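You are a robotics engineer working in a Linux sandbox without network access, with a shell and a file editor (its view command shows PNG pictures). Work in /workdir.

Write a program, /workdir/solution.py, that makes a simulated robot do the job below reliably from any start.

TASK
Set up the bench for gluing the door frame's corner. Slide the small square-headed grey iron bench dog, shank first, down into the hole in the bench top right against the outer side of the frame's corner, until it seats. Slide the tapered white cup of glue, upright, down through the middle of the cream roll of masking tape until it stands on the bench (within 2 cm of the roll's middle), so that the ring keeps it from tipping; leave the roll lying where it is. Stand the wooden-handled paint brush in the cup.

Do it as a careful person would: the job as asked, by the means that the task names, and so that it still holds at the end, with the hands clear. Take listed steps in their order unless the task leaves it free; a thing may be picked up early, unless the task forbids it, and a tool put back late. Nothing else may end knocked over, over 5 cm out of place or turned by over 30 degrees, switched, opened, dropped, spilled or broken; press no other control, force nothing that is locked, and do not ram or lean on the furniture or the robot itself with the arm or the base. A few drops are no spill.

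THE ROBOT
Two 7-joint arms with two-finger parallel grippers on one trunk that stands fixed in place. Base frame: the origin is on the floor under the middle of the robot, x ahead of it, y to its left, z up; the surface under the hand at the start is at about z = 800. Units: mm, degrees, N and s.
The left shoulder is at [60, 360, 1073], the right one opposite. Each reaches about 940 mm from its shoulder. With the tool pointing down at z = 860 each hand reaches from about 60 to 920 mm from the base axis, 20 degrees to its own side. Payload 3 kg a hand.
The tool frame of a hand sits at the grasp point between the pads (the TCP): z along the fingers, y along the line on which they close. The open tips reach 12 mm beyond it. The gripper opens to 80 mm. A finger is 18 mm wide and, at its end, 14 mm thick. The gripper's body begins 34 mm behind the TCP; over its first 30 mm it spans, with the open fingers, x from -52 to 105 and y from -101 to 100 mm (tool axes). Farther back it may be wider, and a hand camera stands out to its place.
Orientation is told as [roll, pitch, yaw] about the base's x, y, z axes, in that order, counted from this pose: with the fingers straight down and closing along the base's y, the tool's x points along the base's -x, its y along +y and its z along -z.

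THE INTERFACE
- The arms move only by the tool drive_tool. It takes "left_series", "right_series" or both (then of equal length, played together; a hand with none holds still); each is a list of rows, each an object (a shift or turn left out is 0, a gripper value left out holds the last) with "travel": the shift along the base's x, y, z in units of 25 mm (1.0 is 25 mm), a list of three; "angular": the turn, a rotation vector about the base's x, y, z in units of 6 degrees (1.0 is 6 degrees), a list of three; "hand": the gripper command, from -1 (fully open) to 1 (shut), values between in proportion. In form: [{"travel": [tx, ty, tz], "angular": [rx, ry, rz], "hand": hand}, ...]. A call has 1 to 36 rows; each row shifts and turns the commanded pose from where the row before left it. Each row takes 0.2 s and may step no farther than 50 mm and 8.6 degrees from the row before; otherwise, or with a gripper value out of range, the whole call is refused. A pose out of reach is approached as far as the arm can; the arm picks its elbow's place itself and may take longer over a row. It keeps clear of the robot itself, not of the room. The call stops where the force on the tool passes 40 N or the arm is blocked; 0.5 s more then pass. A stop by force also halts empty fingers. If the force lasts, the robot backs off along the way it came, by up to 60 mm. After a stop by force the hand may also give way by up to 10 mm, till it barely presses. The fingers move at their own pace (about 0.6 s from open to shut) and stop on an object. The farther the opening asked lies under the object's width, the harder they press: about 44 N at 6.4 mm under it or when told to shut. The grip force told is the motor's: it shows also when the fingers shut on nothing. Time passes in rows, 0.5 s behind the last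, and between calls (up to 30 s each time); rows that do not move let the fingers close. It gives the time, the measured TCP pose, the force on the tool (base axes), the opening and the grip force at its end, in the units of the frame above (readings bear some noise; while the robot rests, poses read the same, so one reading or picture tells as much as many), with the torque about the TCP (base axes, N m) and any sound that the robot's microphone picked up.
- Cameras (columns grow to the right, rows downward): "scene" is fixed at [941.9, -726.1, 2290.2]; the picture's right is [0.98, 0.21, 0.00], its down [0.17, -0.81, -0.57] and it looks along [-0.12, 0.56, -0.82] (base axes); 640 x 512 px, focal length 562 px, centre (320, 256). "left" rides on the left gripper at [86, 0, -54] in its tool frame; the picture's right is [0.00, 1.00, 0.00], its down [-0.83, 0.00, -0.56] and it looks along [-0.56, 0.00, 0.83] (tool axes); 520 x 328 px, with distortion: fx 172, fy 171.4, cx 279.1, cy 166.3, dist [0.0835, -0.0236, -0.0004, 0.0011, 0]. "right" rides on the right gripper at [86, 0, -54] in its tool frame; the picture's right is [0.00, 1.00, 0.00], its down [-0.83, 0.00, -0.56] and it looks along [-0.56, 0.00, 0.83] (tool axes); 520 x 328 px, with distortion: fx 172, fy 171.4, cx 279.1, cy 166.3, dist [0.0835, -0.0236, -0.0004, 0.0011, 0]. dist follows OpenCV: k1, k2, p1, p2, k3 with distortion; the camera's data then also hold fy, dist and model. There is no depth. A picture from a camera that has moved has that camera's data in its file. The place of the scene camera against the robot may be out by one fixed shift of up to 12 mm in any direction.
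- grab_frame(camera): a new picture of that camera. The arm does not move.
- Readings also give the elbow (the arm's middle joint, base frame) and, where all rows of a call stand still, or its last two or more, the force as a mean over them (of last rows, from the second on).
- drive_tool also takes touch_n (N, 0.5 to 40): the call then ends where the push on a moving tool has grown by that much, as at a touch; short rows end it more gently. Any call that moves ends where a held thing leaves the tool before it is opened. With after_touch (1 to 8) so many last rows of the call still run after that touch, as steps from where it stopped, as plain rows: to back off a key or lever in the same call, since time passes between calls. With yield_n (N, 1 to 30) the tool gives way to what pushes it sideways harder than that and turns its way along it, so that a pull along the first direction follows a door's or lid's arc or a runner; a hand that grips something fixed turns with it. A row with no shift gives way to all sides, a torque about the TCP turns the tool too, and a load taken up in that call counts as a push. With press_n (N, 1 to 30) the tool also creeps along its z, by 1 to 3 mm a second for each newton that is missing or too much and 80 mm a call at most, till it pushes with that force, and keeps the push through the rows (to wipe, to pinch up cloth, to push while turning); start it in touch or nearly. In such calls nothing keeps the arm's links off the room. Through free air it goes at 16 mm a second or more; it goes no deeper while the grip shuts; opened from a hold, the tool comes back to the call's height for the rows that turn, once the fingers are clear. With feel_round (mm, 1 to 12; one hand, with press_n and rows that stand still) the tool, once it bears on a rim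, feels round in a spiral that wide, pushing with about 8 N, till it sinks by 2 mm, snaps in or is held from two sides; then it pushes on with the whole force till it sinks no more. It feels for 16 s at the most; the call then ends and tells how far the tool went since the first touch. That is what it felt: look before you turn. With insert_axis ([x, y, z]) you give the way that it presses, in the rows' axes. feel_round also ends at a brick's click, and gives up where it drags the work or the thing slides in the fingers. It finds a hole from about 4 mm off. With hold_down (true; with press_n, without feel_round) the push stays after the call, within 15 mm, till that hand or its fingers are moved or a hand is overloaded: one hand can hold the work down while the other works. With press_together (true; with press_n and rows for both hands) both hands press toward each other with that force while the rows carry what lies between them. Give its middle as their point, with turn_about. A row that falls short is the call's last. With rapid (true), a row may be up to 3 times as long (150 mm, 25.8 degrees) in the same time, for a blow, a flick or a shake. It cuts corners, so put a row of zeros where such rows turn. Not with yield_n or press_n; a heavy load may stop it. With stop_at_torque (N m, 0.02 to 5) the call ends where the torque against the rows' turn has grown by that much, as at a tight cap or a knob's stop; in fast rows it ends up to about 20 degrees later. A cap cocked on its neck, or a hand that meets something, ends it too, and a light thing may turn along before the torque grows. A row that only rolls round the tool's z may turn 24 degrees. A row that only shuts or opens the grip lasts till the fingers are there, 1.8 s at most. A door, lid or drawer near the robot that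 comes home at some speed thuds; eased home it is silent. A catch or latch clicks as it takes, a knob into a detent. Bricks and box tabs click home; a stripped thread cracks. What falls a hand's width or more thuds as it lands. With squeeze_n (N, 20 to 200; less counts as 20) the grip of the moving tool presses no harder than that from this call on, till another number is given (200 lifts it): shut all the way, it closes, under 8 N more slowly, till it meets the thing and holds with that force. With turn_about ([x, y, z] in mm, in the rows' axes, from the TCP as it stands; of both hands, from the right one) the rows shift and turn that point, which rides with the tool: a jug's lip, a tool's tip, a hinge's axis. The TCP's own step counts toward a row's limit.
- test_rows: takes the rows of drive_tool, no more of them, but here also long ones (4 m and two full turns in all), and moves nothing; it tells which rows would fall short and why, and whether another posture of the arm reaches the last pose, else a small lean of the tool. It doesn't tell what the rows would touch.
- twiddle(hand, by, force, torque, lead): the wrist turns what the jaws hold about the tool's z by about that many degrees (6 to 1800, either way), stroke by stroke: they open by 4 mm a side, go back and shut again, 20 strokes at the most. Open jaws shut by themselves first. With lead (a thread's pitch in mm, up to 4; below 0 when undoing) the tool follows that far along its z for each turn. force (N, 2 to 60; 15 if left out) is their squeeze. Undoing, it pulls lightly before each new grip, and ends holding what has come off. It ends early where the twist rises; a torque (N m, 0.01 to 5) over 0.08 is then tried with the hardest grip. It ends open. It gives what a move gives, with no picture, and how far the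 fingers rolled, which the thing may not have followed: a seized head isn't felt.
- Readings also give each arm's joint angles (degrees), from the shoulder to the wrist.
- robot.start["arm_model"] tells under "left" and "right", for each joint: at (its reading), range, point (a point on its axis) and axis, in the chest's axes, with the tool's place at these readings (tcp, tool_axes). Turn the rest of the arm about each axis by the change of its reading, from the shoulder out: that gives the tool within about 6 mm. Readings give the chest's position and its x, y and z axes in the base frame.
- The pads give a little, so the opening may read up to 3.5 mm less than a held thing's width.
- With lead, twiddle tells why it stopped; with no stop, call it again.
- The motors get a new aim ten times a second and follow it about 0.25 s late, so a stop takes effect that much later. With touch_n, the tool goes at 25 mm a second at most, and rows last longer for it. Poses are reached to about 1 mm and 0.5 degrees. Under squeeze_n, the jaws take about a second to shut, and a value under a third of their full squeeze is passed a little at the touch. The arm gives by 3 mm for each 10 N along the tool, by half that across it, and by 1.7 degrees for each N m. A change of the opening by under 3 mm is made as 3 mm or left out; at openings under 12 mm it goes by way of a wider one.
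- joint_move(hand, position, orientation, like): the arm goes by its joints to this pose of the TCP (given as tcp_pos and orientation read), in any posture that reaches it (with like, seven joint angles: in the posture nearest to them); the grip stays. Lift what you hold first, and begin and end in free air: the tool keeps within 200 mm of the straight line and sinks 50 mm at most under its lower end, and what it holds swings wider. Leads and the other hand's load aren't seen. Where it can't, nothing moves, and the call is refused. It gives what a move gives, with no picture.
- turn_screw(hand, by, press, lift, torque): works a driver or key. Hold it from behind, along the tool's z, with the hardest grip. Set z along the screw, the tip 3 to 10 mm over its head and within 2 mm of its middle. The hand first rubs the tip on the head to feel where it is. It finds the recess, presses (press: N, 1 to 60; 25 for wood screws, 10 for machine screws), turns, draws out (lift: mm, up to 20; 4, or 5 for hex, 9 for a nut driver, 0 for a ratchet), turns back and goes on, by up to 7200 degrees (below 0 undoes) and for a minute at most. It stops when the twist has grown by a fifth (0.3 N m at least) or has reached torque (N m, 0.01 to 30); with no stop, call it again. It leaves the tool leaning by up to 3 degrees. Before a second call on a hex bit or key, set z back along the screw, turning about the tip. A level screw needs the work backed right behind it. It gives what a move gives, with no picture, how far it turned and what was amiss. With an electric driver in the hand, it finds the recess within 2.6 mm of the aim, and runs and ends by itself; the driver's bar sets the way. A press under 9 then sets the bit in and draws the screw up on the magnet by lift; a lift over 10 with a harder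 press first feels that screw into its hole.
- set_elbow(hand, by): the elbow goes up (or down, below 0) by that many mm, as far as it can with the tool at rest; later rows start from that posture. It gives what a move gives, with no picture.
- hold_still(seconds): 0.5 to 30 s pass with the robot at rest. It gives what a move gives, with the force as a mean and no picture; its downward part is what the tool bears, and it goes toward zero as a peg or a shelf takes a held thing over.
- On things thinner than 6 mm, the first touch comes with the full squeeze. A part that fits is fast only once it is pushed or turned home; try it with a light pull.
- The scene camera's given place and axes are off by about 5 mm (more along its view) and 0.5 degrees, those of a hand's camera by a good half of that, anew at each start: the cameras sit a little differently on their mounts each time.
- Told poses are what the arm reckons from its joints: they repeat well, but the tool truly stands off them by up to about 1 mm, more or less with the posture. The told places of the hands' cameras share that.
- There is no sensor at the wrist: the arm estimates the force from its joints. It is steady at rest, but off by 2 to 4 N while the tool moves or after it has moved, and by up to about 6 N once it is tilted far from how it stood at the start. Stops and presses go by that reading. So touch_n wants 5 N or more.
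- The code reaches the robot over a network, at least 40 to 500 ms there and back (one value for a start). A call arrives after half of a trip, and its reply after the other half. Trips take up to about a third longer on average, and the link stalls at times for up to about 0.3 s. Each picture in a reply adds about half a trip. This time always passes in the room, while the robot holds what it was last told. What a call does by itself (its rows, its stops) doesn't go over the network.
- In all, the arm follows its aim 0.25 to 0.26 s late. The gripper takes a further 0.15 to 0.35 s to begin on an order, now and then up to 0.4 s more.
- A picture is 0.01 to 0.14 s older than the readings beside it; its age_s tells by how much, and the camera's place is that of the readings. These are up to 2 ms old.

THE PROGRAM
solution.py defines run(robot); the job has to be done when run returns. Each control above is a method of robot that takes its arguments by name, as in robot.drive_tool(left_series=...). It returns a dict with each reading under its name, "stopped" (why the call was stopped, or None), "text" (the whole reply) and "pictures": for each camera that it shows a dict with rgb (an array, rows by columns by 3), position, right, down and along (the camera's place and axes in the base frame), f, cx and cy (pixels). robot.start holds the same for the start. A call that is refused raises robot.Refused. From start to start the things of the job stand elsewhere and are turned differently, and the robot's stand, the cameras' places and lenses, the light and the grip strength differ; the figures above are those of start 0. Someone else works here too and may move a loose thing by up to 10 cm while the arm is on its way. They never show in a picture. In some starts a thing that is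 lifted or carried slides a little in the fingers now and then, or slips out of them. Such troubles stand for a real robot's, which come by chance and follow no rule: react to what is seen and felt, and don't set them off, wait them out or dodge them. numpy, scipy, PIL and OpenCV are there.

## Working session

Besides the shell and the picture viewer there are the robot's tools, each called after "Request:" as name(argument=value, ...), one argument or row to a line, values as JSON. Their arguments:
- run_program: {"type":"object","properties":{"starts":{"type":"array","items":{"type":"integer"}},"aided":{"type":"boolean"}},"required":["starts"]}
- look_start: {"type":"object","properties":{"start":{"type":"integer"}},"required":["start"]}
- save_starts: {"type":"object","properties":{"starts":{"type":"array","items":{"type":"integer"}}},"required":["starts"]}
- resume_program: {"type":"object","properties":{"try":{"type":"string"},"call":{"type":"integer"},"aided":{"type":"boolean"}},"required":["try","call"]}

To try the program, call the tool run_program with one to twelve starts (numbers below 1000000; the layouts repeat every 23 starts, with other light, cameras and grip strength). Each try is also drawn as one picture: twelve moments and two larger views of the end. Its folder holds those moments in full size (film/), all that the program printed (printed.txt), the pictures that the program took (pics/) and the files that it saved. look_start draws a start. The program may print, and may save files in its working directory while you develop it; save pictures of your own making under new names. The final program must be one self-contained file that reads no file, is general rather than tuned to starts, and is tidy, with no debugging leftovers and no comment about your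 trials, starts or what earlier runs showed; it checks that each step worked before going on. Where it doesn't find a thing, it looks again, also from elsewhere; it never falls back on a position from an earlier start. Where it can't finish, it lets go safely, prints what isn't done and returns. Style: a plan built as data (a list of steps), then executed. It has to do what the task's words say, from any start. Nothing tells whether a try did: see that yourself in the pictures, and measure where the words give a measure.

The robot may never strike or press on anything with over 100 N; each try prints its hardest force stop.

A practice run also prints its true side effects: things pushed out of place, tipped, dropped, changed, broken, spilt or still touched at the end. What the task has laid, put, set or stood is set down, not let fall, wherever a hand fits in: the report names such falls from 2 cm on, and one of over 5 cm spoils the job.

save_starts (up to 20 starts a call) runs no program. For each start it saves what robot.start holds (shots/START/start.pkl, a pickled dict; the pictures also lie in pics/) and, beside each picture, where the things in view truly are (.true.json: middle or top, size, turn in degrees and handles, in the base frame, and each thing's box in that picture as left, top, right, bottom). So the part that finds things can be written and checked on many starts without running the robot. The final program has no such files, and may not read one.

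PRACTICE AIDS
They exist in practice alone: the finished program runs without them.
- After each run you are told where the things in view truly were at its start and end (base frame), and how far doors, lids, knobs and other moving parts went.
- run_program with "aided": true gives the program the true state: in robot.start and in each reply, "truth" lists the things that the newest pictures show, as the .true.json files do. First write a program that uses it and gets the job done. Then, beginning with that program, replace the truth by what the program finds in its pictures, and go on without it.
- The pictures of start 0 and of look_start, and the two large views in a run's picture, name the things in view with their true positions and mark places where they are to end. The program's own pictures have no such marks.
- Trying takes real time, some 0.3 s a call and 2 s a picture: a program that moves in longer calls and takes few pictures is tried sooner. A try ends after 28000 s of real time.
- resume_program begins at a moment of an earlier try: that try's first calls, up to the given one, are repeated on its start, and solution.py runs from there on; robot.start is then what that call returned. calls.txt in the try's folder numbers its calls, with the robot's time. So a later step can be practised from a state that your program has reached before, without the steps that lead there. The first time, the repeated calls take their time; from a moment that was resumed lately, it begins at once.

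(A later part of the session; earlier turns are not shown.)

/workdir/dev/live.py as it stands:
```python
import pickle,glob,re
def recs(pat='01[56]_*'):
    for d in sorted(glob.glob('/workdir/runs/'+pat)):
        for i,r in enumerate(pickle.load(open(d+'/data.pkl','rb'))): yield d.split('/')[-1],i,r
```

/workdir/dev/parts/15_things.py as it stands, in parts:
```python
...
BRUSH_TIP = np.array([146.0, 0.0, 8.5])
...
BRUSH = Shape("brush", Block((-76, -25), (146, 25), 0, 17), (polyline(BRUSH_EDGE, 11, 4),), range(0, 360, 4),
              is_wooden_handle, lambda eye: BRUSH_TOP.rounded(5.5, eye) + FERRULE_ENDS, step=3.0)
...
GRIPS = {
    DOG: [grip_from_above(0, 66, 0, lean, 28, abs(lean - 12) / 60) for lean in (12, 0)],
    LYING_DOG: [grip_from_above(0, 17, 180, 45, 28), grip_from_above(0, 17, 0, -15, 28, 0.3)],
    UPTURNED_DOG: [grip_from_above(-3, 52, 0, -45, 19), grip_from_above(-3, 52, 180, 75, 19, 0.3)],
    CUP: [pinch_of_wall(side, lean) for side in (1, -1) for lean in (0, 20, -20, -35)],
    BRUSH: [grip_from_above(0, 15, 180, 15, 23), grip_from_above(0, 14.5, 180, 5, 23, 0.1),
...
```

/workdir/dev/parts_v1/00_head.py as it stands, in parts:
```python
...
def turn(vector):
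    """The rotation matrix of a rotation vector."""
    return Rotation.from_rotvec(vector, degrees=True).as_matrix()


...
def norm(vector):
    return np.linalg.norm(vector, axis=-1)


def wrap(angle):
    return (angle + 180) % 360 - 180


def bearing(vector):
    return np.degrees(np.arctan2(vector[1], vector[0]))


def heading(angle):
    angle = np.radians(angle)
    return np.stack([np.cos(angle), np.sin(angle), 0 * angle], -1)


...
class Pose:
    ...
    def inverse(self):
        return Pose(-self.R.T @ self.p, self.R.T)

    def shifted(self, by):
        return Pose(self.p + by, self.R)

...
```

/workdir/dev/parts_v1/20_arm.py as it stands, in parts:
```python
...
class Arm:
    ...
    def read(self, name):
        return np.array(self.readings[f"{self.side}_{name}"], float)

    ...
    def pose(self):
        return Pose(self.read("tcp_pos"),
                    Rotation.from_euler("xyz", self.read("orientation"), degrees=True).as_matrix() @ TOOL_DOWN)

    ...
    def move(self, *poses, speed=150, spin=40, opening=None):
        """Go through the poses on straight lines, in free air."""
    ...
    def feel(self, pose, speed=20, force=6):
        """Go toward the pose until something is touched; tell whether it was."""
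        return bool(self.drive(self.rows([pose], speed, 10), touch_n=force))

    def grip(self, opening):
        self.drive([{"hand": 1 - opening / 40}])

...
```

Request:
run_program(
  starts=[29,23,30,35],
  aided=true,
)

```text
start 29: the program ran to its end; ended at 359 s after 211 calls; force stops 0; side effects: none; picture: runs/017_start29/film.png
truly, at the start (base frame, mm): iron bench dog middle [616.0, -268.0, 837.0], turned -56.0 degrees; dog hole top [648.0, -30.0, 760.0], turned -90.0 degrees; glue cup middle [332.0, 148.0, 838.0], turned 161.0 degrees; bench end top [1130.0, 600.0, 800.0], turned -90.0 degrees; paint brush middle [544.0, 430.0, 808.0], turned 109.0 degrees; tape measure middle [587.0, -390.0, 833.0], turned -90.0 degrees
truly, at the end (base frame, mm): iron bench dog middle [647.0, -31.0, 797.0], turned -90.0 degrees; glue cup middle [960.0, 262.0, 838.0], turned -81.0 degrees; bench end top [1130.0, 600.0, 800.0], turned -90.0 degrees; paint brush middle [935.0, 283.0, 908.0], turned -40.0 degrees; packing block middle [350.0, 750.0, 820.0], turned -90.0 degrees; packing block middle [500.0, 750.0, 820.0], turned -90.0 degrees; tape measure middle [587.0, -390.0, 833.0], turned -90.0 degrees
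[26] cal right CORNER [648.1 -31.1] yaw 1 sup 0.97 err [ 0.1 -1.1] [-0.6  0.2 -3.7  0.1  0.2  0. ]
[51] cal left CORNER [647.8 -30.1] yaw -0 sup 0.99 err [-0.2 -0.1] [ 0.5 -1.2 -3.  -0.   0.2  0.1]
[82] survey CORNER[1010. -434.]0.97; tape measure[ 584. -393.]1.00/4; ROLL[959. 261.]0.99/1; CUP[330. 147.]0.89/2; POT[943. 570.]0.97/3; BRUSH[545. 426.]0.97/4; DOG[ 618. -270.]1.00/3
[112] confirm DOG [ 615.9 -268.5] yaw 34 sup 0.88 err [-0.1 -0.5] #13
[112] plan right grip 0 yaw 34 swing -34 tip 0.0 to [648.1 -31.1 760. ] q [  7.  25.   4. 115.  -8.  51. -18.] 0.1s
[127] picked w 27.9 f 42 sup 1.00 held err [ 0.8  0.8 -0.4] tilt 1 #15
[131] carried held err [ 0.8 -0.3 -0.2] tilt 1 [20. 37. 10. 91. -0. 63. 28.]
[152] dog_is_seated True #17
[171] confirm ROLL [958.8 261.7] yaw -0 sup 0.83 err [-0.2 -0.3] #19
[182] confirm CUP [331.8 148.1] yaw -0 sup 0.97 err [-0.2  0.1] #21
[182] plan left grip 7 yaw 180 swing 120 tip 0.0 to [958.8 261.7 800. ] q [  11.    3.   12.  150.   22.   60. -176.] 5.7s
[205] picked w 4.8 f 42 sup 0.99 held err [ 1.  -0.7 -0.6] tilt 1 #23
[212] carried held err [ 0.2  1.2 -0.4] tilt 1 [ 11.  68. -15.  44.  50.  51. -81.]
[213] regarded held err [-0.3  0.3  0.2] tilt 1 #24
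[220] lowered dz 0.5 [ 0.4 -0.5 -0.4] held err [-0.5  0.5  0.2] tilt 1
[241] cup_stands True #26
[252] confirm BRUSH [543.7 429.9] yaw 109 sup 0.97 err [-0.3 -0.1] #28
[252] plan left grip 0 yaw 109 swing 30 tip 90 to [958.6 261.2 807. ] q [  1.  21.  -3. 133. -25.  33. -51.] 0.2s
stand the brush in the cup: the hand met something on its way down to the brush
[266] brush_stands False #29
[282] cup_stands True #31
[296] confirm BRUSH [507.  353.8] yaw 110 sup 0.91 err [-1.  -0.2] #34
[296] plan left grip 0 yaw 110 swing 30 tip 90 to [959.2 261.6 807. ] q [  5.  18.   2. 138. -26.  34. -40.] 0.2s
[312] picked w 22.5 f 42 sup 0.95 held err [0.  0.1 0.5] tilt 1 #36
[319] carried held err [ 1.9 -1.1 -1. ] tilt 86 [-20.  62.  45.  60.  53.  19. -99.]
[320] regarded held err [-0.1 -0.5 -0.3] tilt 86 #37
[330] lowered dz 0.1 [ 1.4 -1.9 -0.5] held err [-0.7  0.4  0. ] tilt 91
[352] brush_stands True #39
Done: the dog is seated, the cup stands in the roll and the brush in the cup.
iron bench dog [647.0, -31.0, 797.0] tilt 0; glue cup [960.0, 262.0, 838.0] tilt 0; paint brush [935.0, 283.0, 908.0] tilt 112;

start 23: the program ran to its end; ended at 357 s after 204 calls; force stops 0; side effects: none; picture: runs/017_start23/film.png
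truly, at the start (base frame, mm): iron bench dog middle [454.0, -259.0, 837.0], turned 21.0 degrees; dog hole top [598.0, -80.0, 760.0], turned -90.0 degrees; glue cup middle [455.0, -90.0, 838.0], turned 171.0 degrees; bench end top [1080.0, 550.0, 800.0], turned -90.0 degrees; paint brush middle [452.0, 206.0, 808.0], turned 173.0 degrees; masking tape middle [777.0, 303.0, 812.0], turned -90.0 degrees; tape measure middle [537.0, -440.0, 833.0], turned -90.0 degrees
truly, at the end (base frame, mm): iron bench dog middle [597.0, -80.0, 797.0], turned 0.0 degrees; dog hole top [598.0, -80.0, 760.0], turned -90.0 degrees; glue cup middle [773.0, 302.0, 838.0], turned 175.0 degrees; bench end top [1080.0, 550.0, 800.0], turned -90.0 degrees; paint brush middle [747.0, 319.0, 908.0], turned -33.0 degrees; packing block middle [450.0, 700.0, 820.0], turned -90.0 degrees; packing block middle [300.0, 700.0, 820.0], turned -90.0 degrees; tape measure middle [537.0, -440.0, 833.0], turned -90.0 degrees
[30] cal right CORNER [597.9 -80. ] yaw -0 sup 0.97 err [-0.1  0. ] [-0.3  0.9 -2.6  0.1  0.1 -0. ]
[59] cal left CORNER [598.3 -81.4] yaw -0 sup 0.99 err [ 0.3 -1.4] [  0.4  -1.5 -10.5  -0.3   0.   -0. ]
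[95] survey CORNER[ 955. -487.]0.97; tape measure[ 536. -441.]1.00/1; ROLL[777. 302.]0.99/2; CUP[454. -90.]1.00/1; POT[892. 517.]0.73/4; BRUSH[455. 204.]0.94/4; DOG[ 454. -259.]1.00/1
[128] confirm DOG [ 454.  -258.9] yaw 21 sup 1.00 err [0.  0.1] #13
[128] plan right grip 0 yaw 21 swing -21 tip 0.0 to [597.9 -80.  760. ] q [  7.   4.   7. 147.  -3.  41.  -4.] 0.1s
[143] picked w 27.8 f 35 sup 1.00 held err [0.3 0.1 0.5] tilt 0 #15
[147] carried held err [0.7 0.4 0.3] tilt 1 [ 18.  26.  10. 109.   1.  56.  27.]
[171] dog_is_seated True #17
[188] confirm ROLL [777.8 301.6] yaw -0 sup 0.73 err [ 0.8 -1.4] #19
[200] confirm CUP [455.5 -91.1] yaw -0 sup 0.95 err [ 0.5 -1.1] #21
[200] plan left grip 0 yaw -0 swing 0 tip 0.0 to [777.8 301.6 800. ] q [ 25.  23.  20. 127.  -4.  27.  47.] 0.2s
[213] picked w 4.6 f 35 sup 1.00 held err [-0.7 -1.  -0.4] tilt 0 #23
[220] carried held err [ 1.  -1.4  3.9] tilt 2 [-4. 40.  6. 85.  4. 56. -2.]
[221] regarded held err [ 1.  -1.2  0.1] tilt 2 #24
[228] lowered dz 1.6 [-0.6 -0.2  2.2] held err [ 2.  -1.1  0.2] tilt 2
[238] cup_stands True #26
[250] confirm BRUSH [452.3 204.7] yaw 173 sup 0.95 err [ 0.3 -1.3] #28
[250] plan left grip 0 yaw 173 swing -30 tip 90 to [776.4 301.1 807. ] q [ 10.  19.   9. 134.   0.  41.  12.] 0.1s
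stand the brush in the cup: the brush has moved
[260] brush_stands False #29
[270] cup_stands True #31
[282] confirm BRUSH [497.5 264.5] yaw 173 sup 0.91 err [ 0.5 -1.5] #33
[282] plan left grip 0 yaw 173 swing -30 tip 90 to [776.4 301.  807. ] q [  6.  23.   5. 129.  -1.  44.   5.] 0.1s
[300] picked w 23.2 f 35 sup 0.90 held err [ 0.9 -0.1  0.4] tilt 1 #35
[307] carried held err [-0.7 -0.1  0.2] tilt 90 [  -7.   19.    8.  111.  116.   39. -135.]
[309] regarded held err [-0.2  1.  -0.4] tilt 90 #36
[319] lowered dz -2.6 [-0.6 -0.9  2.4] held err [ 1.7 -0.1 -2.6] tilt 87
[351] brush_stands True #40
Done: the dog is seated, the cup stands in the roll and the brush in the cup.
iron bench dog [597.0, -80.0, 797.0] tilt 0; glue cup [773.0, 302.0, 838.0] tilt 0; paint brush [747.0, 319.0, 908.0] tilt 111;

start 30: the program ran to its end; ended at 299 s after 190 calls; force stops 0; side effects: glue cup does not stay where it was left; picture: runs/017_start30/film.png
truly, at the start (base frame, mm): iron bench dog middle [595.0, -357.0, 837.0], turned 180.0 degrees; dog hole top [648.0, -230.0, 760.0], turned -90.0 degrees; glue cup middle [724.0, -19.0, 838.0], turned -21.0 degrees; bench end top [1130.0, 400.0, 800.0], turned -90.0 degrees; paint brush middle [584.0, 92.0, 808.0], turned 118.0 degrees; masking tape middle [756.0, 193.0, 812.0], turned -90.0 degrees; tape measure middle [587.0, -590.0, 833.0], turned -90.0 degrees
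truly, at the end (base frame, mm): iron bench dog middle [647.0, -230.0, 797.0], turned 180.0 degrees; dog hole top [648.0, -230.0, 760.0], turned -90.0 degrees; glue cup middle [755.0, 193.0, 839.0], turned -16.0 degrees; bench end top [1130.0, 400.0, 800.0], turned -90.0 degrees; paint brush middle [735.0, 221.0, 907.0], turned -54.0 degrees; packing block middle [350.0, 550.0, 820.0], turned -90.0 degrees; packing block middle [500.0, 550.0, 820.0], turned -90.0 degrees; tape measure middle [587.0, -590.0, 833.0], turned -90.0 degrees
 yaw -0 sup 0.97 err [ 0.5 -0.2] [-0.1 -3.  -3.5 -0.   0.3 -0.2]
[53] cal left CORNER [ 649.3 -229. ] yaw -0 sup 1.00 err [1.3 1. ] [1.6 0.9 1.3 0.1 0.  0.1]
[84] survey CORNER[1006. -637.]0.97; tape measure[ 585. -585.]1.00/5; ROLL[758. 194.]1.00/3; CUP[727. -18.]0.92/4; POT[942. 372.]0.83/2; BRUSH[587.  90.]1.00/4; DOG[ 596. -357.]1.00/1
[114] confirm DOG [ 595.7 -357.5] yaw -0 sup 1.00 err [ 0.7 -0.5] #13
[114] plan right grip 0 yaw -0 swing -0 tip 0.0 to [ 648.5 -230.2  760. ] q [  1.  21.  -0. 121.   0.  50.   0.] 0.1s
[127] picked w 27.9 f 44 sup 1.00 held err [ 1.1 -0.6 -0.5] tilt 0 #15
[128] STOP [ 582.6 -329.5  894.3] stopped in row 5 (right hand): the held thing left the tool; the comma
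seat the bench dog in the hole: the right hand was stopped in row 5 (right hand): the held thing left the tool; the commanded pose is now the measured one
[132] dog_is_seated False #15
[140] confirm DOG [ 595.9 -360.6] yaw 1 sup 1.00 err [ 0.9 -0.6] #17
[140] plan right grip 0 yaw 1 swing -1 tip 0.0 to [ 648.5 -230.2  760. ] q [  0.  21.  -0. 121.  -0.  50.  -1.] 0.1s
[153] picked w 27.9 f 44 sup 1.00 held err [ 1.3 -0.4  0.5] tilt 0 #19
[157] carried held err [ 0.9 -0.3 -0.4] tilt 0 [  7.  25.   6. 109.  -0.  58.  13.]
[178] dog_is_seated True #21
[192] confirm ROLL [756.7 194.6] yaw -0 sup 0.70 err [0.7 1.6] #23
[201] confirm CUP [725.4 -17.6] yaw -0 sup 0.98 err [1.4 1.4] #25
[201] plan left grip 0 yaw -0 swing 0 tip 0.0 to [756.7 194.6 800. ] q [18. 48. 10. 79. -0. 50. 25.] 0.2s
[212] picked w 4.3 f 44 sup 1.00 held err [-0.6  0.1 -0.5] tilt 1 #27
[216] carried held err [-1.3  0.9 -0.2] tilt 2 [ 17.  38. -10.  88.  17.  55.   0.]
[217] regarded held err [1.1 1.7 0.4] tilt 2 #28
[224] lowered dz 0.2 [-0.3  1.2  0.8] held err [ 0.3  1.7 -0.2] tilt 1
[232] cup_stands True #30
[240] confirm BRUSH [584.6  93.2] yaw 118 sup 0.91 err [0.6 1.2] #32
[240] plan left grip 0 yaw 118 swing 0 tip 90 to [757.3 194.5 807. ] q [ 21.  40.  12.  99. -18.  57. -20.] 0.1s
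[256] picked w 22.6 f 44 sup 0.99 held err [0.1 1.6 0.5] tilt 0 #34
[263] carried held err [ 0.6  1.5 -0.8] tilt 91 [   3.   23.    0.  107.   98.   58. -128.]
[264] regarded held err [ 0.7  1.5 -0.9] tilt 91 #35
[273] lowered dz -0.8 [2.  1.6 0.5] held err [ 1.3  1.5 -0.7] tilt 91
[293] brush_stands True #37
Done: the dog is seated, the cup stands in the roll and the brush in the cup.
iron bench dog [647.0, -230.0, 797.0] tilt 0; glue cup [755.0, 194.0, 839.0] tilt 3; paint brush [734.0, 223.0, 907.0] tilt 115;

start 35: the program ran to its end; ended at 290 s after 175 calls; force stops 0; side effects: none; picture: runs/017_start35/film.png
truly, at the start (base frame, mm): iron bench dog middle [504.0, -441.0, 837.0], turned 140.0 degrees; dog hole top [598.0, -180.0, 760.0], turned -90.0 degrees; glue cup middle [416.0, -33.0, 838.0], turned -162.0 degrees; bench end top [1080.0, 450.0, 800.0], turned -90.0 degrees; paint brush middle [418.0, 150.0, 808.0], turned 64.0 degrees; tape measure middle [537.0, -540.0, 833.0], turned -90.0 degrees; masking tape middle [759.0, 388.0, 812.0], turned -90.0 degrees
truly, at the end (base frame, mm): iron bench dog middle [597.0, -181.0, 797.0], turned -180.0 degrees; dog hole top [598.0, -180.0, 760.0], turned -90.0 degrees; glue cup middle [760.0, 388.0, 838.0], turned -159.0 degrees; bench end top [1080.0, 450.0, 800.0], turned -90.0 degrees; paint brush middle [759.0, 420.0, 908.0], turned -88.0 degrees; packing block middle [450.0, 600.0, 820.0], turned -90.0 degrees; packing block middle [300.0, 600.0, 820.0], turned -90.0 degrees; tape measure middle [537.0, -540.0, 833.0], turned -90.0 degrees
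[28] cal right CORNER [ 597.4 -181.3] yaw -0 sup 0.94 err [-0.6 -1.3] [ 0.8  2.1 -0.4 -0.1  0.2  0.2]
[54] cal left CORNER [ 599.6 -180.4] yaw 0 sup 0.98 err [ 1.6 -0.4] [ 1.7 -0.6  2.8 -0.   0.1  0. ]
[87] survey CORNER[ 954. -588.]0.94; tape measure[ 536. -542.]1.00/2; ROLL[760. 389.]0.99/1; CUP[416. -32.]0.85/1; POT[894. 421.]0.87/4; BRUSH[418. 146.]0.99/4; DOG[ 503. -442.]1.00/2
[118] confirm DOG [ 503.4 -441.7] yaw -40 sup 0.88 err [-0.6 -0.7] #13
[118] plan right grip 0 yaw -40 swing 40 tip 0.0 to [ 597.4 -181.3  760. ] q [ -6.   9.  -6. 139.  10.  42.  21.] 0.1s
[133] picked w 27.8 f 28 sup 1.00 held err [-0.5 -0.9 -0.4] tilt 0 #15
[137] carried held err [-0.2 -0.5  0.4] tilt 0 [  9.  20.  10. 118.   1.  53.  18.]
[159] dog_is_seated True #17
[173] confirm ROLL [760. 388.] yaw -0 sup 0.70 err [1. 0.] #19
[183] confirm CUP [417.8 -33.6] yaw -0 sup 0.98 err [ 1.8 -0.6] #21
[183] plan left grip 0 yaw -0 swing 0 tip 0.0 to [760. 388. 800.] q [ 22.  14.  21. 140.   2.  21.  41.] 0.2s
[195] picked w 4.3 f 28 sup 1.00 held err [ 0.4 -0.7 -1. ] tilt 1 #23
[202] carried held err [ 2.  -0.2 -0.4] tilt 3 [ -9.  38.   3.  88.   7.  56. -11.]
[203] regarded held err [1.  0.2 0.7] tilt 3 #24
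[210] lowered dz 1.1 [-0.5  0.1  1.1] held err [1.2 0.6 0.6] tilt 1
[219] cup_stands True #26
[229] confirm BRUSH [419.3 149.4] yaw 64 sup 0.90 err [ 1.3 -0.6] #28
[229] plan left grip 0 yaw 64 swing 30 tip 90 to [761.6 388.3 807. ] q [ 20.  13.  16. 147. -41.  29. -43.] 0.1s
[247] picked w 23.0 f 29 sup 0.90 held err [-0.2 -0.   0.4] tilt 1 #30
[254] carried held err [-0.9 -1.3 -1.7] tilt 88 [ -12.   42.  -12.   76.   76.  100. -122.]
[255] regarded held err [0.9 0.5 0.2] tilt 88 #31
[264] lowered dz -0.3 [-1.2 -1.3  2.6] held err [ 0.1  0.3 -0.2] tilt 91
[284] brush_stands True #33
Done: the dog is seated, the cup stands in the roll and the brush in the cup.
iron bench dog [597.0, -181.0, 797.0] tilt 0; glue cup [760.0, 388.0, 838.0] tilt 0; paint brush [759.0, 420.0, 908.0] tilt 111;
```

```bash
cd /workdir/dev; python3 - <<'E'
import live
for run,i,r in live.recs('01[567]_*'):
    if 'brush_stands' in r['tag'] or r['tag'].endswith('/stand_brush'):
        t=r['truth']; print(run,i,round(r['t']),*[(t[n]['centre'],t[n]['yaw'],t[n]['tilt']) for n in ('glue cup','paint brush')],t['masking tape']['centre'][:2])
E
tail -22 ../runs/017_start30/calls.txt | cut -c1-200; ls ../runs/017_start30/film
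```

```text
015_start24 83 542 ([883.0, 207.0, 838.0], 81.0, 0) ([884.0, 206.0, 1010.0], -37.0, 90) [882.0, 209.0]
015_start24 84 570 ([885.0, 202.0, 838.0], 82.0, 0) ([864.0, 226.0, 908.0], -49.0, 111) [883.0, 207.0]
015_start24 85 574 ([885.0, 202.0, 838.0], 82.0, 0) ([864.0, 226.0, 908.0], -49.0, 111) [883.0, 207.0]
015_start25 370 2156 ([690.0, 304.0, 838.0], -38.0, 0) ([692.0, 303.0, 1011.0], -138.0, 90) [690.0, 305.0]
015_start25 371 2183 ([692.0, 304.0, 838.0], -38.0, 0) ([691.0, 336.0, 908.0], -88.0, 111) [690.0, 305.0]
015_start25 372 2187 ([692.0, 304.0, 838.0], -38.0, 0) ([691.0, 336.0, 908.0], -88.0, 111) [690.0, 305.0]
015_start25 386 2278 ([692.0, 304.0, 838.0], -38.0, 0) ([691.0, 336.0, 908.0], -88.0, 111) [690.0, 305.0]
015_start25 387 2282 ([692.0, 304.0, 838.0], -38.0, 0) ([691.0, 336.0, 908.0], -88.0, 111) [690.0, 305.0]
016_start26 35 282 ([775.0, 392.0, 838.0], -180.0, 0) ([776.0, 393.0, 1011.0], 25.0, 90) [774.0, 391.0]
016_start26 36 306 ([778.0, 392.0, 838.0], 178.0, 0) ([770.0, 423.0, 908.0], -76.0, 111) [774.0, 391.0]
016_start26 37 310 ([778.0, 392.0, 838.0], 178.0, 0) ([770.0, 423.0, 908.0], -76.0, 111) [774.0, 391.0]
016_start27 31 259 ([661.0, 336.0, 838.0], -84.0, 0) ([663.0, 335.0, 1007.0], 19.0, 90) [661.0, 336.0]
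016_start27 32 289 ([663.0, 336.0, 838.0], -86.0, 0) ([635.0, 320.0, 907.0], 30.0, 112) [661.0, 336.0]
016_start27 33 292 ([663.0, 336.0, 838.0], -86.0, 0) ([635.0, 320.0, 907.0], 30.0, 112) [661.0, 336.0]
016_start28 31 250 ([662.0, 222.0, 838.0], -14.0, 0) ([665.0, 221.0, 1012.0], 5.0, 90) [662.0, 223.0]
016_start28 32 277 ([665.0, 222.0, 838.0], -13.0, 0) ([646.0, 246.0, 908.0], -52.0, 111) [662.0, 223.0]
016_start28 33 280 ([665.0, 222.0, 838.0], -13.0, 0) ([645.0, 247.0, 907.0], -52.0, 112) [662.0, 223.0]
016_start28 49 378 ([665.0, 222.0, 838.0], -13.0, 0) ([645.0, 247.0, 907.0], -52.0, 112) [662.0, 223.0]
016_start28 50 381 ([665.0, 222.0, 838.0], -13.0, 0) ([645.0, 247.0, 907.0], -52.0, 112) [662.0, 223.0]
016_start31 31 280 ([829.0, 326.0, 838.0], 125.0, 0) ([830.0, 326.0, 1012.0], 63.0, 90) [829.0, 325.0]
016_start31 32 310 ([830.0, 325.0, 838.0], 122.0, 0) ([808.0, 348.0, 907.0], -45.0, 112) [829.0, 325.0]
016_start31 33 314 ([830.0, 325.0, 838.0], 122.0, 0) ([808.0, 348.0, 907.0], -45.0, 112) [829.0, 325.0]
016_start32 34 283 ([844.0, 450.0, 838.0], 45.0, 0) ([846.0, 450.0, 1006.0], -29.0, 90) [843.0, 448.0]
016_start32 35 308 ([849.0, 450.0, 838.0], 50.0, 0) ([838.0, 421.0, 908.0], 70.0, 111) [843.0, 448.0]
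016_start32 36 317 ([849.0, 450.0, 838.0], 50.0, 0) ([838.0, 420.0, 908.0], 71.0, 111) [843.0, 448.0]
017_start23 36 309 ([774.0, 302.0, 838.0], 175.0, 0) ([776.0, 301.0, 1010.0], -18.0, 90) [777.0, 303.0]
017_start23 37 337 ([773.0, 302.0, 838.0], 175.0, 0) ([747.0, 319.0, 908.0], -33.0, 111) [777.0, 303.0]
017_start23 38 341 ([773.0, 302.0, 838.0], 175.0, 0) ([747.0, 319.0, 908.0], -33.0, 111) [777.0, 303.0]
017_start23 39 347 ([773.0, 302.0, 838.0], 175.0, 0) ([747.0, 319.0, 908.0], -33.0, 111) [777.0, 303.0]
017_start23 40 351 ([773.0, 302.0, 838.0], 175.0, 0) ([747.0, 319.0, 908.0], -33.0, 111) [777.0, 303.0]
017_start29 37 320 ([959.0, 262.0, 838.0], -81.0, 0) ([957.0, 263.0, 1012.0], 141.0, 86) [959.0, 262.0]
017_start29 38 348 ([960.0, 262.0, 838.0], -81.0, 0) ([935.0, 283.0, 908.0], -40.0, 112) [959.0, 262.0]
017_start29 39 352 ([960.0, 262.0, 838.0], -81.0, 0) ([935.0, 283.0, 908.0], -40.0, 112) [959.0, 262.0]
017_start30 35 264 ([755.0, 193.0, 838.0], -20.0, 0) ([757.0, 192.0, 1011.0], -114.0, 91) [756.0, 193.0]
017_start30 36 289 ([756.0, 195.0, 839.0], -17.0, 2) ([736.0, 224.0, 907.0], -56.0, 114) [756.0, 193.0]
017_start30 37 293 ([756.0, 194.0, 839.0], -17.0, 2) ([736.0, 223.0, 907.0], -55.0, 114) [756.0, 193.0]
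017_start35 31 255 ([759.0, 388.0, 838.0], -159.0, 0) ([761.0, 390.0, 1011.0], 88.0, 88) [759.0, 388.0]
017_start35 32 281 ([760.0, 388.0, 838.0], -159.0, 0) ([759.0, 420.0, 908.0], -88.0, 111) [759.0, 388.0]
017_start35 33 284 ([760.0, 388.0, 838.0], -159.0, 0) ([759.0, 420.0, 908.0], -88.0, 111) [759.0, 388.0]
169 262.8 s drive_tool
170 263.9 s hold_still
171 264.0 s grab_frame
172 265.0 s drive_tool
173 270.2 s drive_tool
174 273.0 s drive_tool
175 275.1 s drive_tool
176 276.3 s drive_tool
177 277.8 s drive_tool
178 279.2 s drive_tool
179 281.2 s drive_tool
180 282.7 s drive_tool
181 286.7 s joint_move
182 288.1 s drive_tool
183 289.2 s hold_still
184 289.4 s grab_frame
185 291.6 s drive_tool
186 292.7 s hold_still
187 292.8 s grab_frame
188 294.4 s drive_tool
189 297.2 s joint_move
190 299.0 s drive_tool
00_0s.png
01_19s.png
02_37s.png
03_53s.png
04_70s.png
05_108s.png
06_128s.png
07_157s.png
08_186s.png
09_218s.png
10_263s.png
11_299s.png
```

View /workdir/runs/017_start30/film.png

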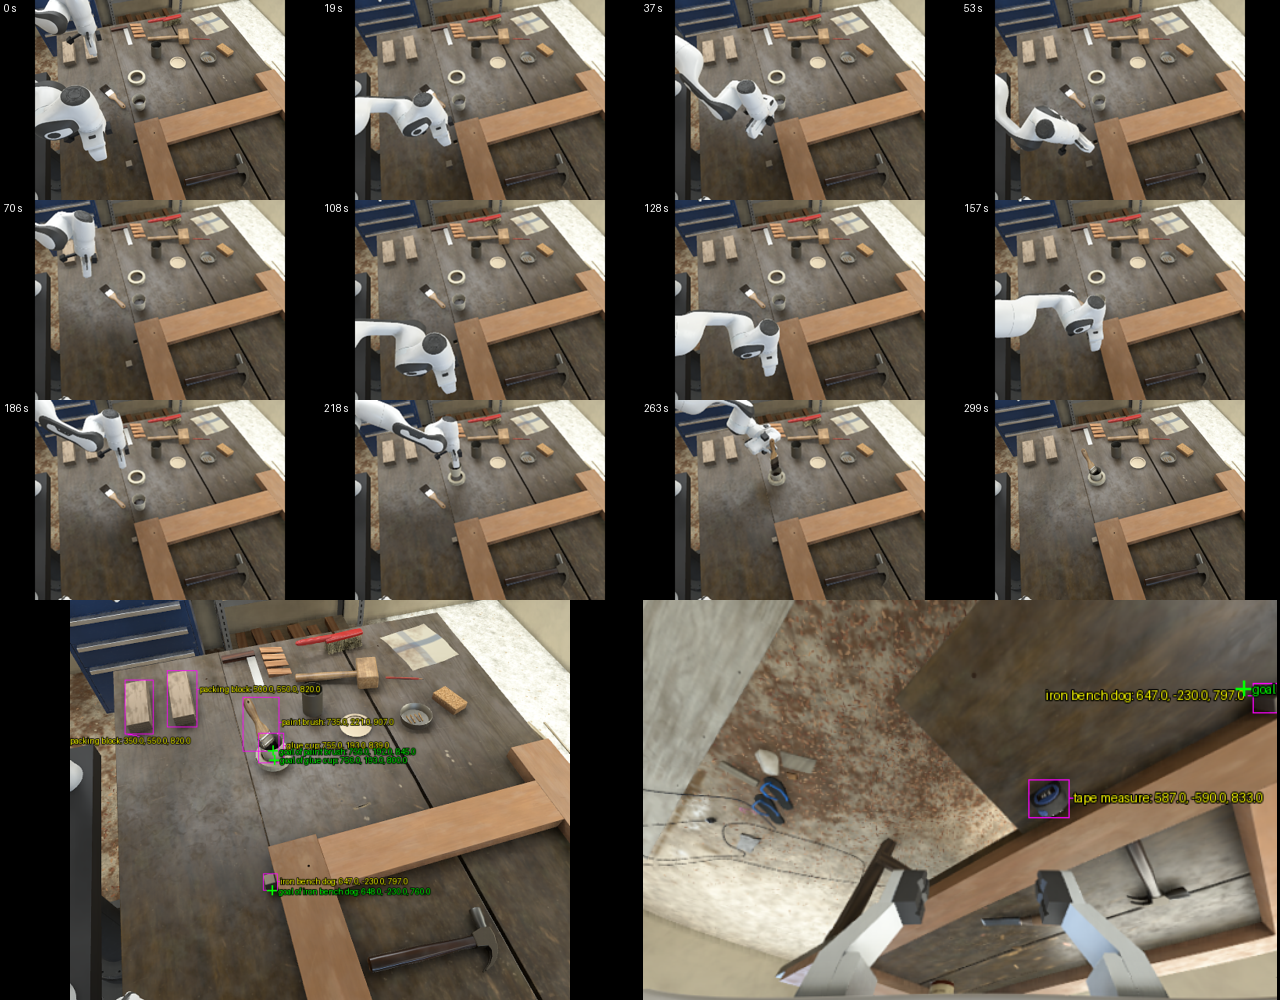

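```bash
cd /workdir/dev; cat > exp_rel.py <<'E'

np.set_printoptions(precision=1, suppress=True, linewidth=200)
class XArm(Arm):
    def __init__(self, robot, side):
        self.robot, self.side, self.readings = robot, side, dict(robot.start); self.T = {}
    def truth(self, n):
        for o in self.readings.get("truth") or []: self.T[o["name"]] = o
        return self.T[n]
def run(robot):
    arm = XArm(robot, "left"); rng = np.random.default_rng(SEED)
    def still(s=0.5): arm.readings.update(robot.hold_still(seconds=s))
    still()
    back0 = -heading(bearing(arm.pose.R @ Z)); nominal = GRIPS[BRUSH][0].tool
    home = np.array(arm.truth("masking tape")["centre"])[:2]
    def brush_pose():
        o = arm.truth("paint brush"); lean = o["tilt"] - 90
        yaw = o["yaw"] if lean > 7 else bearing(-back0)
        R = turn(yaw * Z) @ turn((90 - lean) * Y)
        if (R @ Z) @ back0 < 0: R = R @ turn(180 * X)
        return Pose(np.array(o["centre"]) - R @ np.array([39, 0, 8.5]), R)
    held = nominal
    for k in range(N):
        name, off, ang = MODES[k % len(MODES)]
        cup = np.r_[arm.truth("glue cup")["centre"][:2], 807.0]
        back = turn(rng.uniform(-12, 12) * Z) @ back0; side = np.cross(Z, back)
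        R = turn(bearing(-back) * Z) @ turn(90 * Y)
        if (R @ Z) @ back < 0: R = R @ turn(180 * X)
        tip = cup + (off + rng.normal() * 1.0) * back + rng.normal() * 1.0 * side
        place = Pose(tip - R @ BRUSH_TIP, R) @ held
        arm.move(place.shifted(8 * Z), speed=40, spin=20)
        arm.feel(place.shifted(-8 * Z), speed=6)
        tip = (arm.pose @ held.inverse())(BRUSH_TIP)
        lean = Pose(tip + LIFT(ang) * Z, turn(ang * side)) @ Pose(-tip, np.eye(3))
        st = arm.feel(lean @ arm.pose)
        still(); b0 = arm.truth("paint brush")["tilt"] - 90; c0 = arm.truth("glue cup")["tilt"]; f = arm.read("ft_force")
        RELEASE(arm)
        arm.move(arm.pose.shifted(25 * back), speed=40)
        log = []
        for j in range(5):
            still(0.5 if j < 4 else 2.0); log.append((arm.truth("glue cup")["tilt"], arm.truth("paint brush")["tilt"] - 90))
        c = np.array(arm.truth("glue cup")["centre"]) - cup; r = np.array(arm.truth("masking tape")["centre"])[:2] - cup[:2]
        print(k, name, int(st), f"pre {c0}/{b0} fz {f[2]:.0f}", " ".join(f"{a}/{b}" for a, b in log), f"cup {c @ back:.0f},{c @ side:.0f} roll {r @ back[:2]:.0f},{r @ side[:2]:.0f} yaw {wrap(arm.truth('paint brush')['yaw'] - bearing(-back)):.0f}", flush=True)
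        goal = brush_pose() @ nominal
        try: arm.move(goal.shifted(25 * back), goal, speed=40, spin=25)
        except Setback as e: print(e); return
        arm.grip(0); still()
        if not 20 < arm.opening < 27: print("lost", arm.opening); return
        b = brush_pose(); y = arm.pose.R @ Y; x = b.R @ X; x = x - y * (x @ y); x /= norm(x); y = y * np.sign(y @ b.R @ Y)
        R = np.c_[x, y, np.cross(x, y)]; held = Pose(b([39, 0, 8.5]) - R @ np.array([39, 0, 8.5]), R).inverse() @ arm.pose
        arm.move(arm.pose.shifted(4 * Z), speed=30)
E
cat > mkexp.sh <<'E'
#!/bin/bash
cd /workdir/dev; (cat parts/00_head.py parts/10_vision.py parts/15_things.py parts/20_arm.py; echo "$2"; cat $1) > ../solution.py
E
chmod +x mkexp.sh; ./mkexp.sh exp_rel.py 'SEED=1; N=30; MODES=[("c11",0,11),("c17",0,17),("n11",7,11)]; LIFT=lambda a:1.0
def RELEASE(arm): arm.grip(60)'
```

```text
(no output)
```

Request:
resume_program(
  try="017_start30",
  call=171,
  aided=true,
)

```text
start 30: the program ran to its end; ended at 965 s after 451 calls; force stops 0; side effects: glue brush is still touched; picture: runs/018_start30/film.png
truly, at the start (base frame, mm): iron bench dog middle [595.0, -357.0, 837.0], turned 180.0 degrees; dog hole top [648.0, -230.0, 760.0], turned -90.0 degrees; glue cup middle [724.0, -19.0, 838.0], turned -21.0 degrees; bench end top [1130.0, 400.0, 800.0], turned -90.0 degrees; paint brush middle [584.0, 92.0, 808.0], turned 118.0 degrees; masking tape middle [756.0, 193.0, 812.0], turned -90.0 degrees; tape measure middle [587.0, -590.0, 833.0], turned -90.0 degrees
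truly, at the end (base frame, mm): iron bench dog middle [647.0, -230.0, 797.0], turned 180.0 degrees; dog hole top [648.0, -230.0, 760.0], turned -90.0 degrees; glue cup middle [743.0, 207.0, 838.0], turned -25.0 degrees; bench end top [1130.0, 400.0, 800.0], turned -90.0 degrees; paint brush middle [728.0, 235.0, 912.0], turned -63.0 degrees; masking tape middle [743.0, 206.0, 812.0], turned -90.0 degrees; brush water pot middle [940.0, 370.0, 847.0], turned -90.0 degrees; tin lid middle [1060.0, 250.0, 803.0], turned -90.0 degrees; tape measure middle [587.0, -590.0, 833.0], turned -90.0 degrees; packing block middle [500.0, 550.0, 820.0], turned -90.0 degrees; wooden wedge middle [875.0, 601.0, 809.0], turned -2.0 degrees; wooden wedge middle [875.0, 652.0, 809.0], turned 5.0 degrees
0 c11 0 pre 0/11 fz -1 0/21 0/21 0/21 0/21 0/21 cup 0,1 roll -0,-1 yaw 7
1 c17 0 pre 0/16 fz -1 0/22 0/22 0/22 0/22 0/22 cup 2,1 roll -1,-2 yaw -0
2 n11 0 pre 0/11 fz -1 0/21 0/21 0/21 0/21 0/21 cup 2,1 roll -2,-1 yaw 3
3 c11 0 pre 0/9 fz 2 0/21 0/21 0/21 0/21 0/21 cup 2,1 roll -2,-4 yaw -2
4 c17 0 pre 0/18 fz 2 0/22 0/22 0/22 0/22 0/22 cup 0,0 roll -4,-4 yaw -0
5 n11 0 pre 0/11 fz -0 0/20 0/20 3/25 0/17 0/18 cup 0,0 roll -1,-3 yaw -3
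6 c11 0 pre 0/11 fz -3 0/22 0/22 0/22 0/22 0/22 cup 0,0 roll -0,-3 yaw -0
7 c17 0 pre 3/16 fz 3 0/22 0/22 0/22 0/22 0/22 cup 4,0 roll 1,-3 yaw -2
8 n11 0 pre 0/11 fz -0 0/21 0/21 0/21 0/21 0/21 cup 0,-1 roll -4,-2 yaw -2
9 c11 1 pre 0/6 fz 3 0/22 0/22 0/22 0/22 0/22 cup 1,1 roll -4,-2 yaw -0
10 c17 0 pre 0/18 fz 0 0/21 0/21 0/21 0/21 0/21 cup 1,-0 roll -4,-3 yaw -1
11 n11 0 pre 0/11 fz -1 2/23 0/20 0/19 2/23 0/22 cup -0,4 roll -3,-1 yaw 1
12 c11 0 pre 0/11 fz -2 0/21 0/21 0/21 0/21 0/21 cup 0,0 roll -1,-5 yaw 2
13 c17 0 pre 0/17 fz -1 0/21 0/21 0/21 0/21 0/21 cup 0,0 roll -2,-5 yaw 0
14 n11 0 pre 0/11 fz -1 0/22 0/22 0/19 0/19 0/18 cup 2,1 roll -0,-3 yaw 1
15 c11 0 pre 0/11 fz -1 0/22 0/22 0/22 0/22 0/22 cup -0,-1 roll -2,-4 yaw 0
16 c17 0 pre 0/17 fz 1 0/21 0/21 0/21 0/21 0/21 cup 1,0 roll -2,-3 yaw 1
17 n11 0 pre 0/9 fz -2 3/25 1/23 0/20 0/18 0/21 cup 2,2 roll -0,-3 yaw 5
18 c11 0 pre 0/11 fz -3 0/21 0/21 0/21 0/21 0/21 cup 0,0 roll -0,-4 yaw -1
19 c17 1 pre 0/6 fz 1 0/21 0/21 0/21 0/21 0/21 cup -1,-1 roll -2,-4 yaw 1
20 n11 0 pre 0/11 fz -1 0/21 0/21 0/21 0/21 0/21 cup 3,-2 roll 0,-3 yaw 2
21 c11 0 pre 0/11 fz -2 0/21 0/21 0/21 0/21 0/21 cup 0,-1 roll -3,-0 yaw 0
22 c17 0 pre 0/17 fz -1 0/22 0/22 0/22 0/22 0/22 cup 1,-1 roll -3,1 yaw 0
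23 n11 0 pre 0/10 fz -2 0/21 0/21 0/21 0/21 0/21 cup 4,-1 roll -1,0 yaw 1
24 c11 0 pre 0/11 fz -2 2/24 3/24 0/22 2/24 0/17 cup -9,-2 roll -5,2 yaw 1
25 c17 1 pre 0/7 fz 4 0/22 0/22 0/22 0/22 0/22 cup 1,-1 roll 4,3 yaw 0
26 n11 0 pre 0/10 fz -2 0/21 0/21 0/21 0/21 0/21 cup 3,1 roll 4,3 yaw 1
27 c11 0 pre 0/10 fz -1 0/22 0/22 0/22 0/22 0/22 cup 0,0 roll 0,2 yaw -1
28 c17 1 pre 0/9 fz 3 0/21 0/21 0/21 0/21 0/21 cup -1,0 roll -0,2 yaw -0
29 n11 0 pre 0/9 fz -2 0/21 3/25 0/18 0/22 1/23 cup 2,1 roll 1,2 yaw 2
```

```bash
cd /workdir/dev; sed -i 's/st = arm.feel(lean @ arm.pose)/st = 0; arm.move(*[Pose(tip + LIFT(ang * s) * Z, turn(ang * s * side)) @ Pose(-tip, np.eye(3)) @ arm.pose for s in (0.02, 0.5, 1)], speed=30, spin=12)/' exp_rel.py; sed -i 's/log.append((arm.truth/log.append((arm.truth/; s/" ".join(f"{a}\/{b}" for a, b in log)/(f"still {log[0]}" if len(set(log)) == 1 else " ".join(f"{a}\/{b}" for a, b in log))/' exp_rel.py; sed -i 's/cup {c @ back:.0f},{c @ side:.0f} roll {r @ back\[:2\]:.0f},{r @ side\[:2\]:.0f} yaw {wrap(arm.truth(.paint brush.)\[.yaw.\] - bearing(-back)):.0f}/cup {c @ back:.0f},{c @ side:.0f}/; s/rng.normal() \* 1.0/rng.normal() * 1.5/g' exp_rel.py; ./mkexp.sh exp_rel.py 'SEED=2; N=42; MODES=[("f20",-3,20),("c19",-1,19),("f18",-3,18)]; LIFT=lambda a:1.0+5*np.sin(np.radians(a))
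def RELEASE(arm): arm.grip(60)'
```

```text
(no output)
```

Request:
resume_program(
  try="017_start30",
  call=171,
  aided=true,
)

```text
start 30: the program ran to its end; ended at 288 s after 15 calls; force stops 0; side effects: none; picture: runs/019_start30/film.png
truly, at the start (base frame, mm): iron bench dog middle [595.0, -357.0, 837.0], turned 180.0 degrees; dog hole top [648.0, -230.0, 760.0], turned -90.0 degrees; glue cup middle [724.0, -19.0, 838.0], turned -21.0 degrees; bench end top [1130.0, 400.0, 800.0], turned -90.0 degrees; paint brush middle [584.0, 92.0, 808.0], turned 118.0 degrees; masking tape middle [756.0, 193.0, 812.0], turned -90.0 degrees; tape measure middle [587.0, -590.0, 833.0], turned -90.0 degrees
truly, at the end (base frame, mm): iron bench dog middle [647.0, -230.0, 797.0], turned 180.0 degrees; dog hole top [648.0, -230.0, 760.0], turned -90.0 degrees; glue cup middle [756.0, 187.0, 838.0], turned -10.0 degrees; bench end top [1130.0, 400.0, 800.0], turned -90.0 degrees; paint brush middle [728.0, 198.0, 909.0], turned -22.0 degrees; masking tape middle [756.0, 193.0, 812.0], turned -90.0 degrees; brush water pot middle [940.0, 370.0, 847.0], turned -90.0 degrees; tin lid middle [1060.0, 250.0, 803.0], turned -90.0 degrees; tape measure middle [587.0, -590.0, 833.0], turned -90.0 degrees; wooden wedge middle [875.0, 601.0, 809.0], turned -2.0 degrees; packing block middle [500.0, 550.0, 820.0], turned -90.0 degrees; wooden wedge middle [875.0, 652.0, 809.0], turned 5.0 degrees
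0 f20 0 pre 0/20 fz -2 1/22 0/18 0/18 0/20 1/22 cup -1,1
lost 0.0
```

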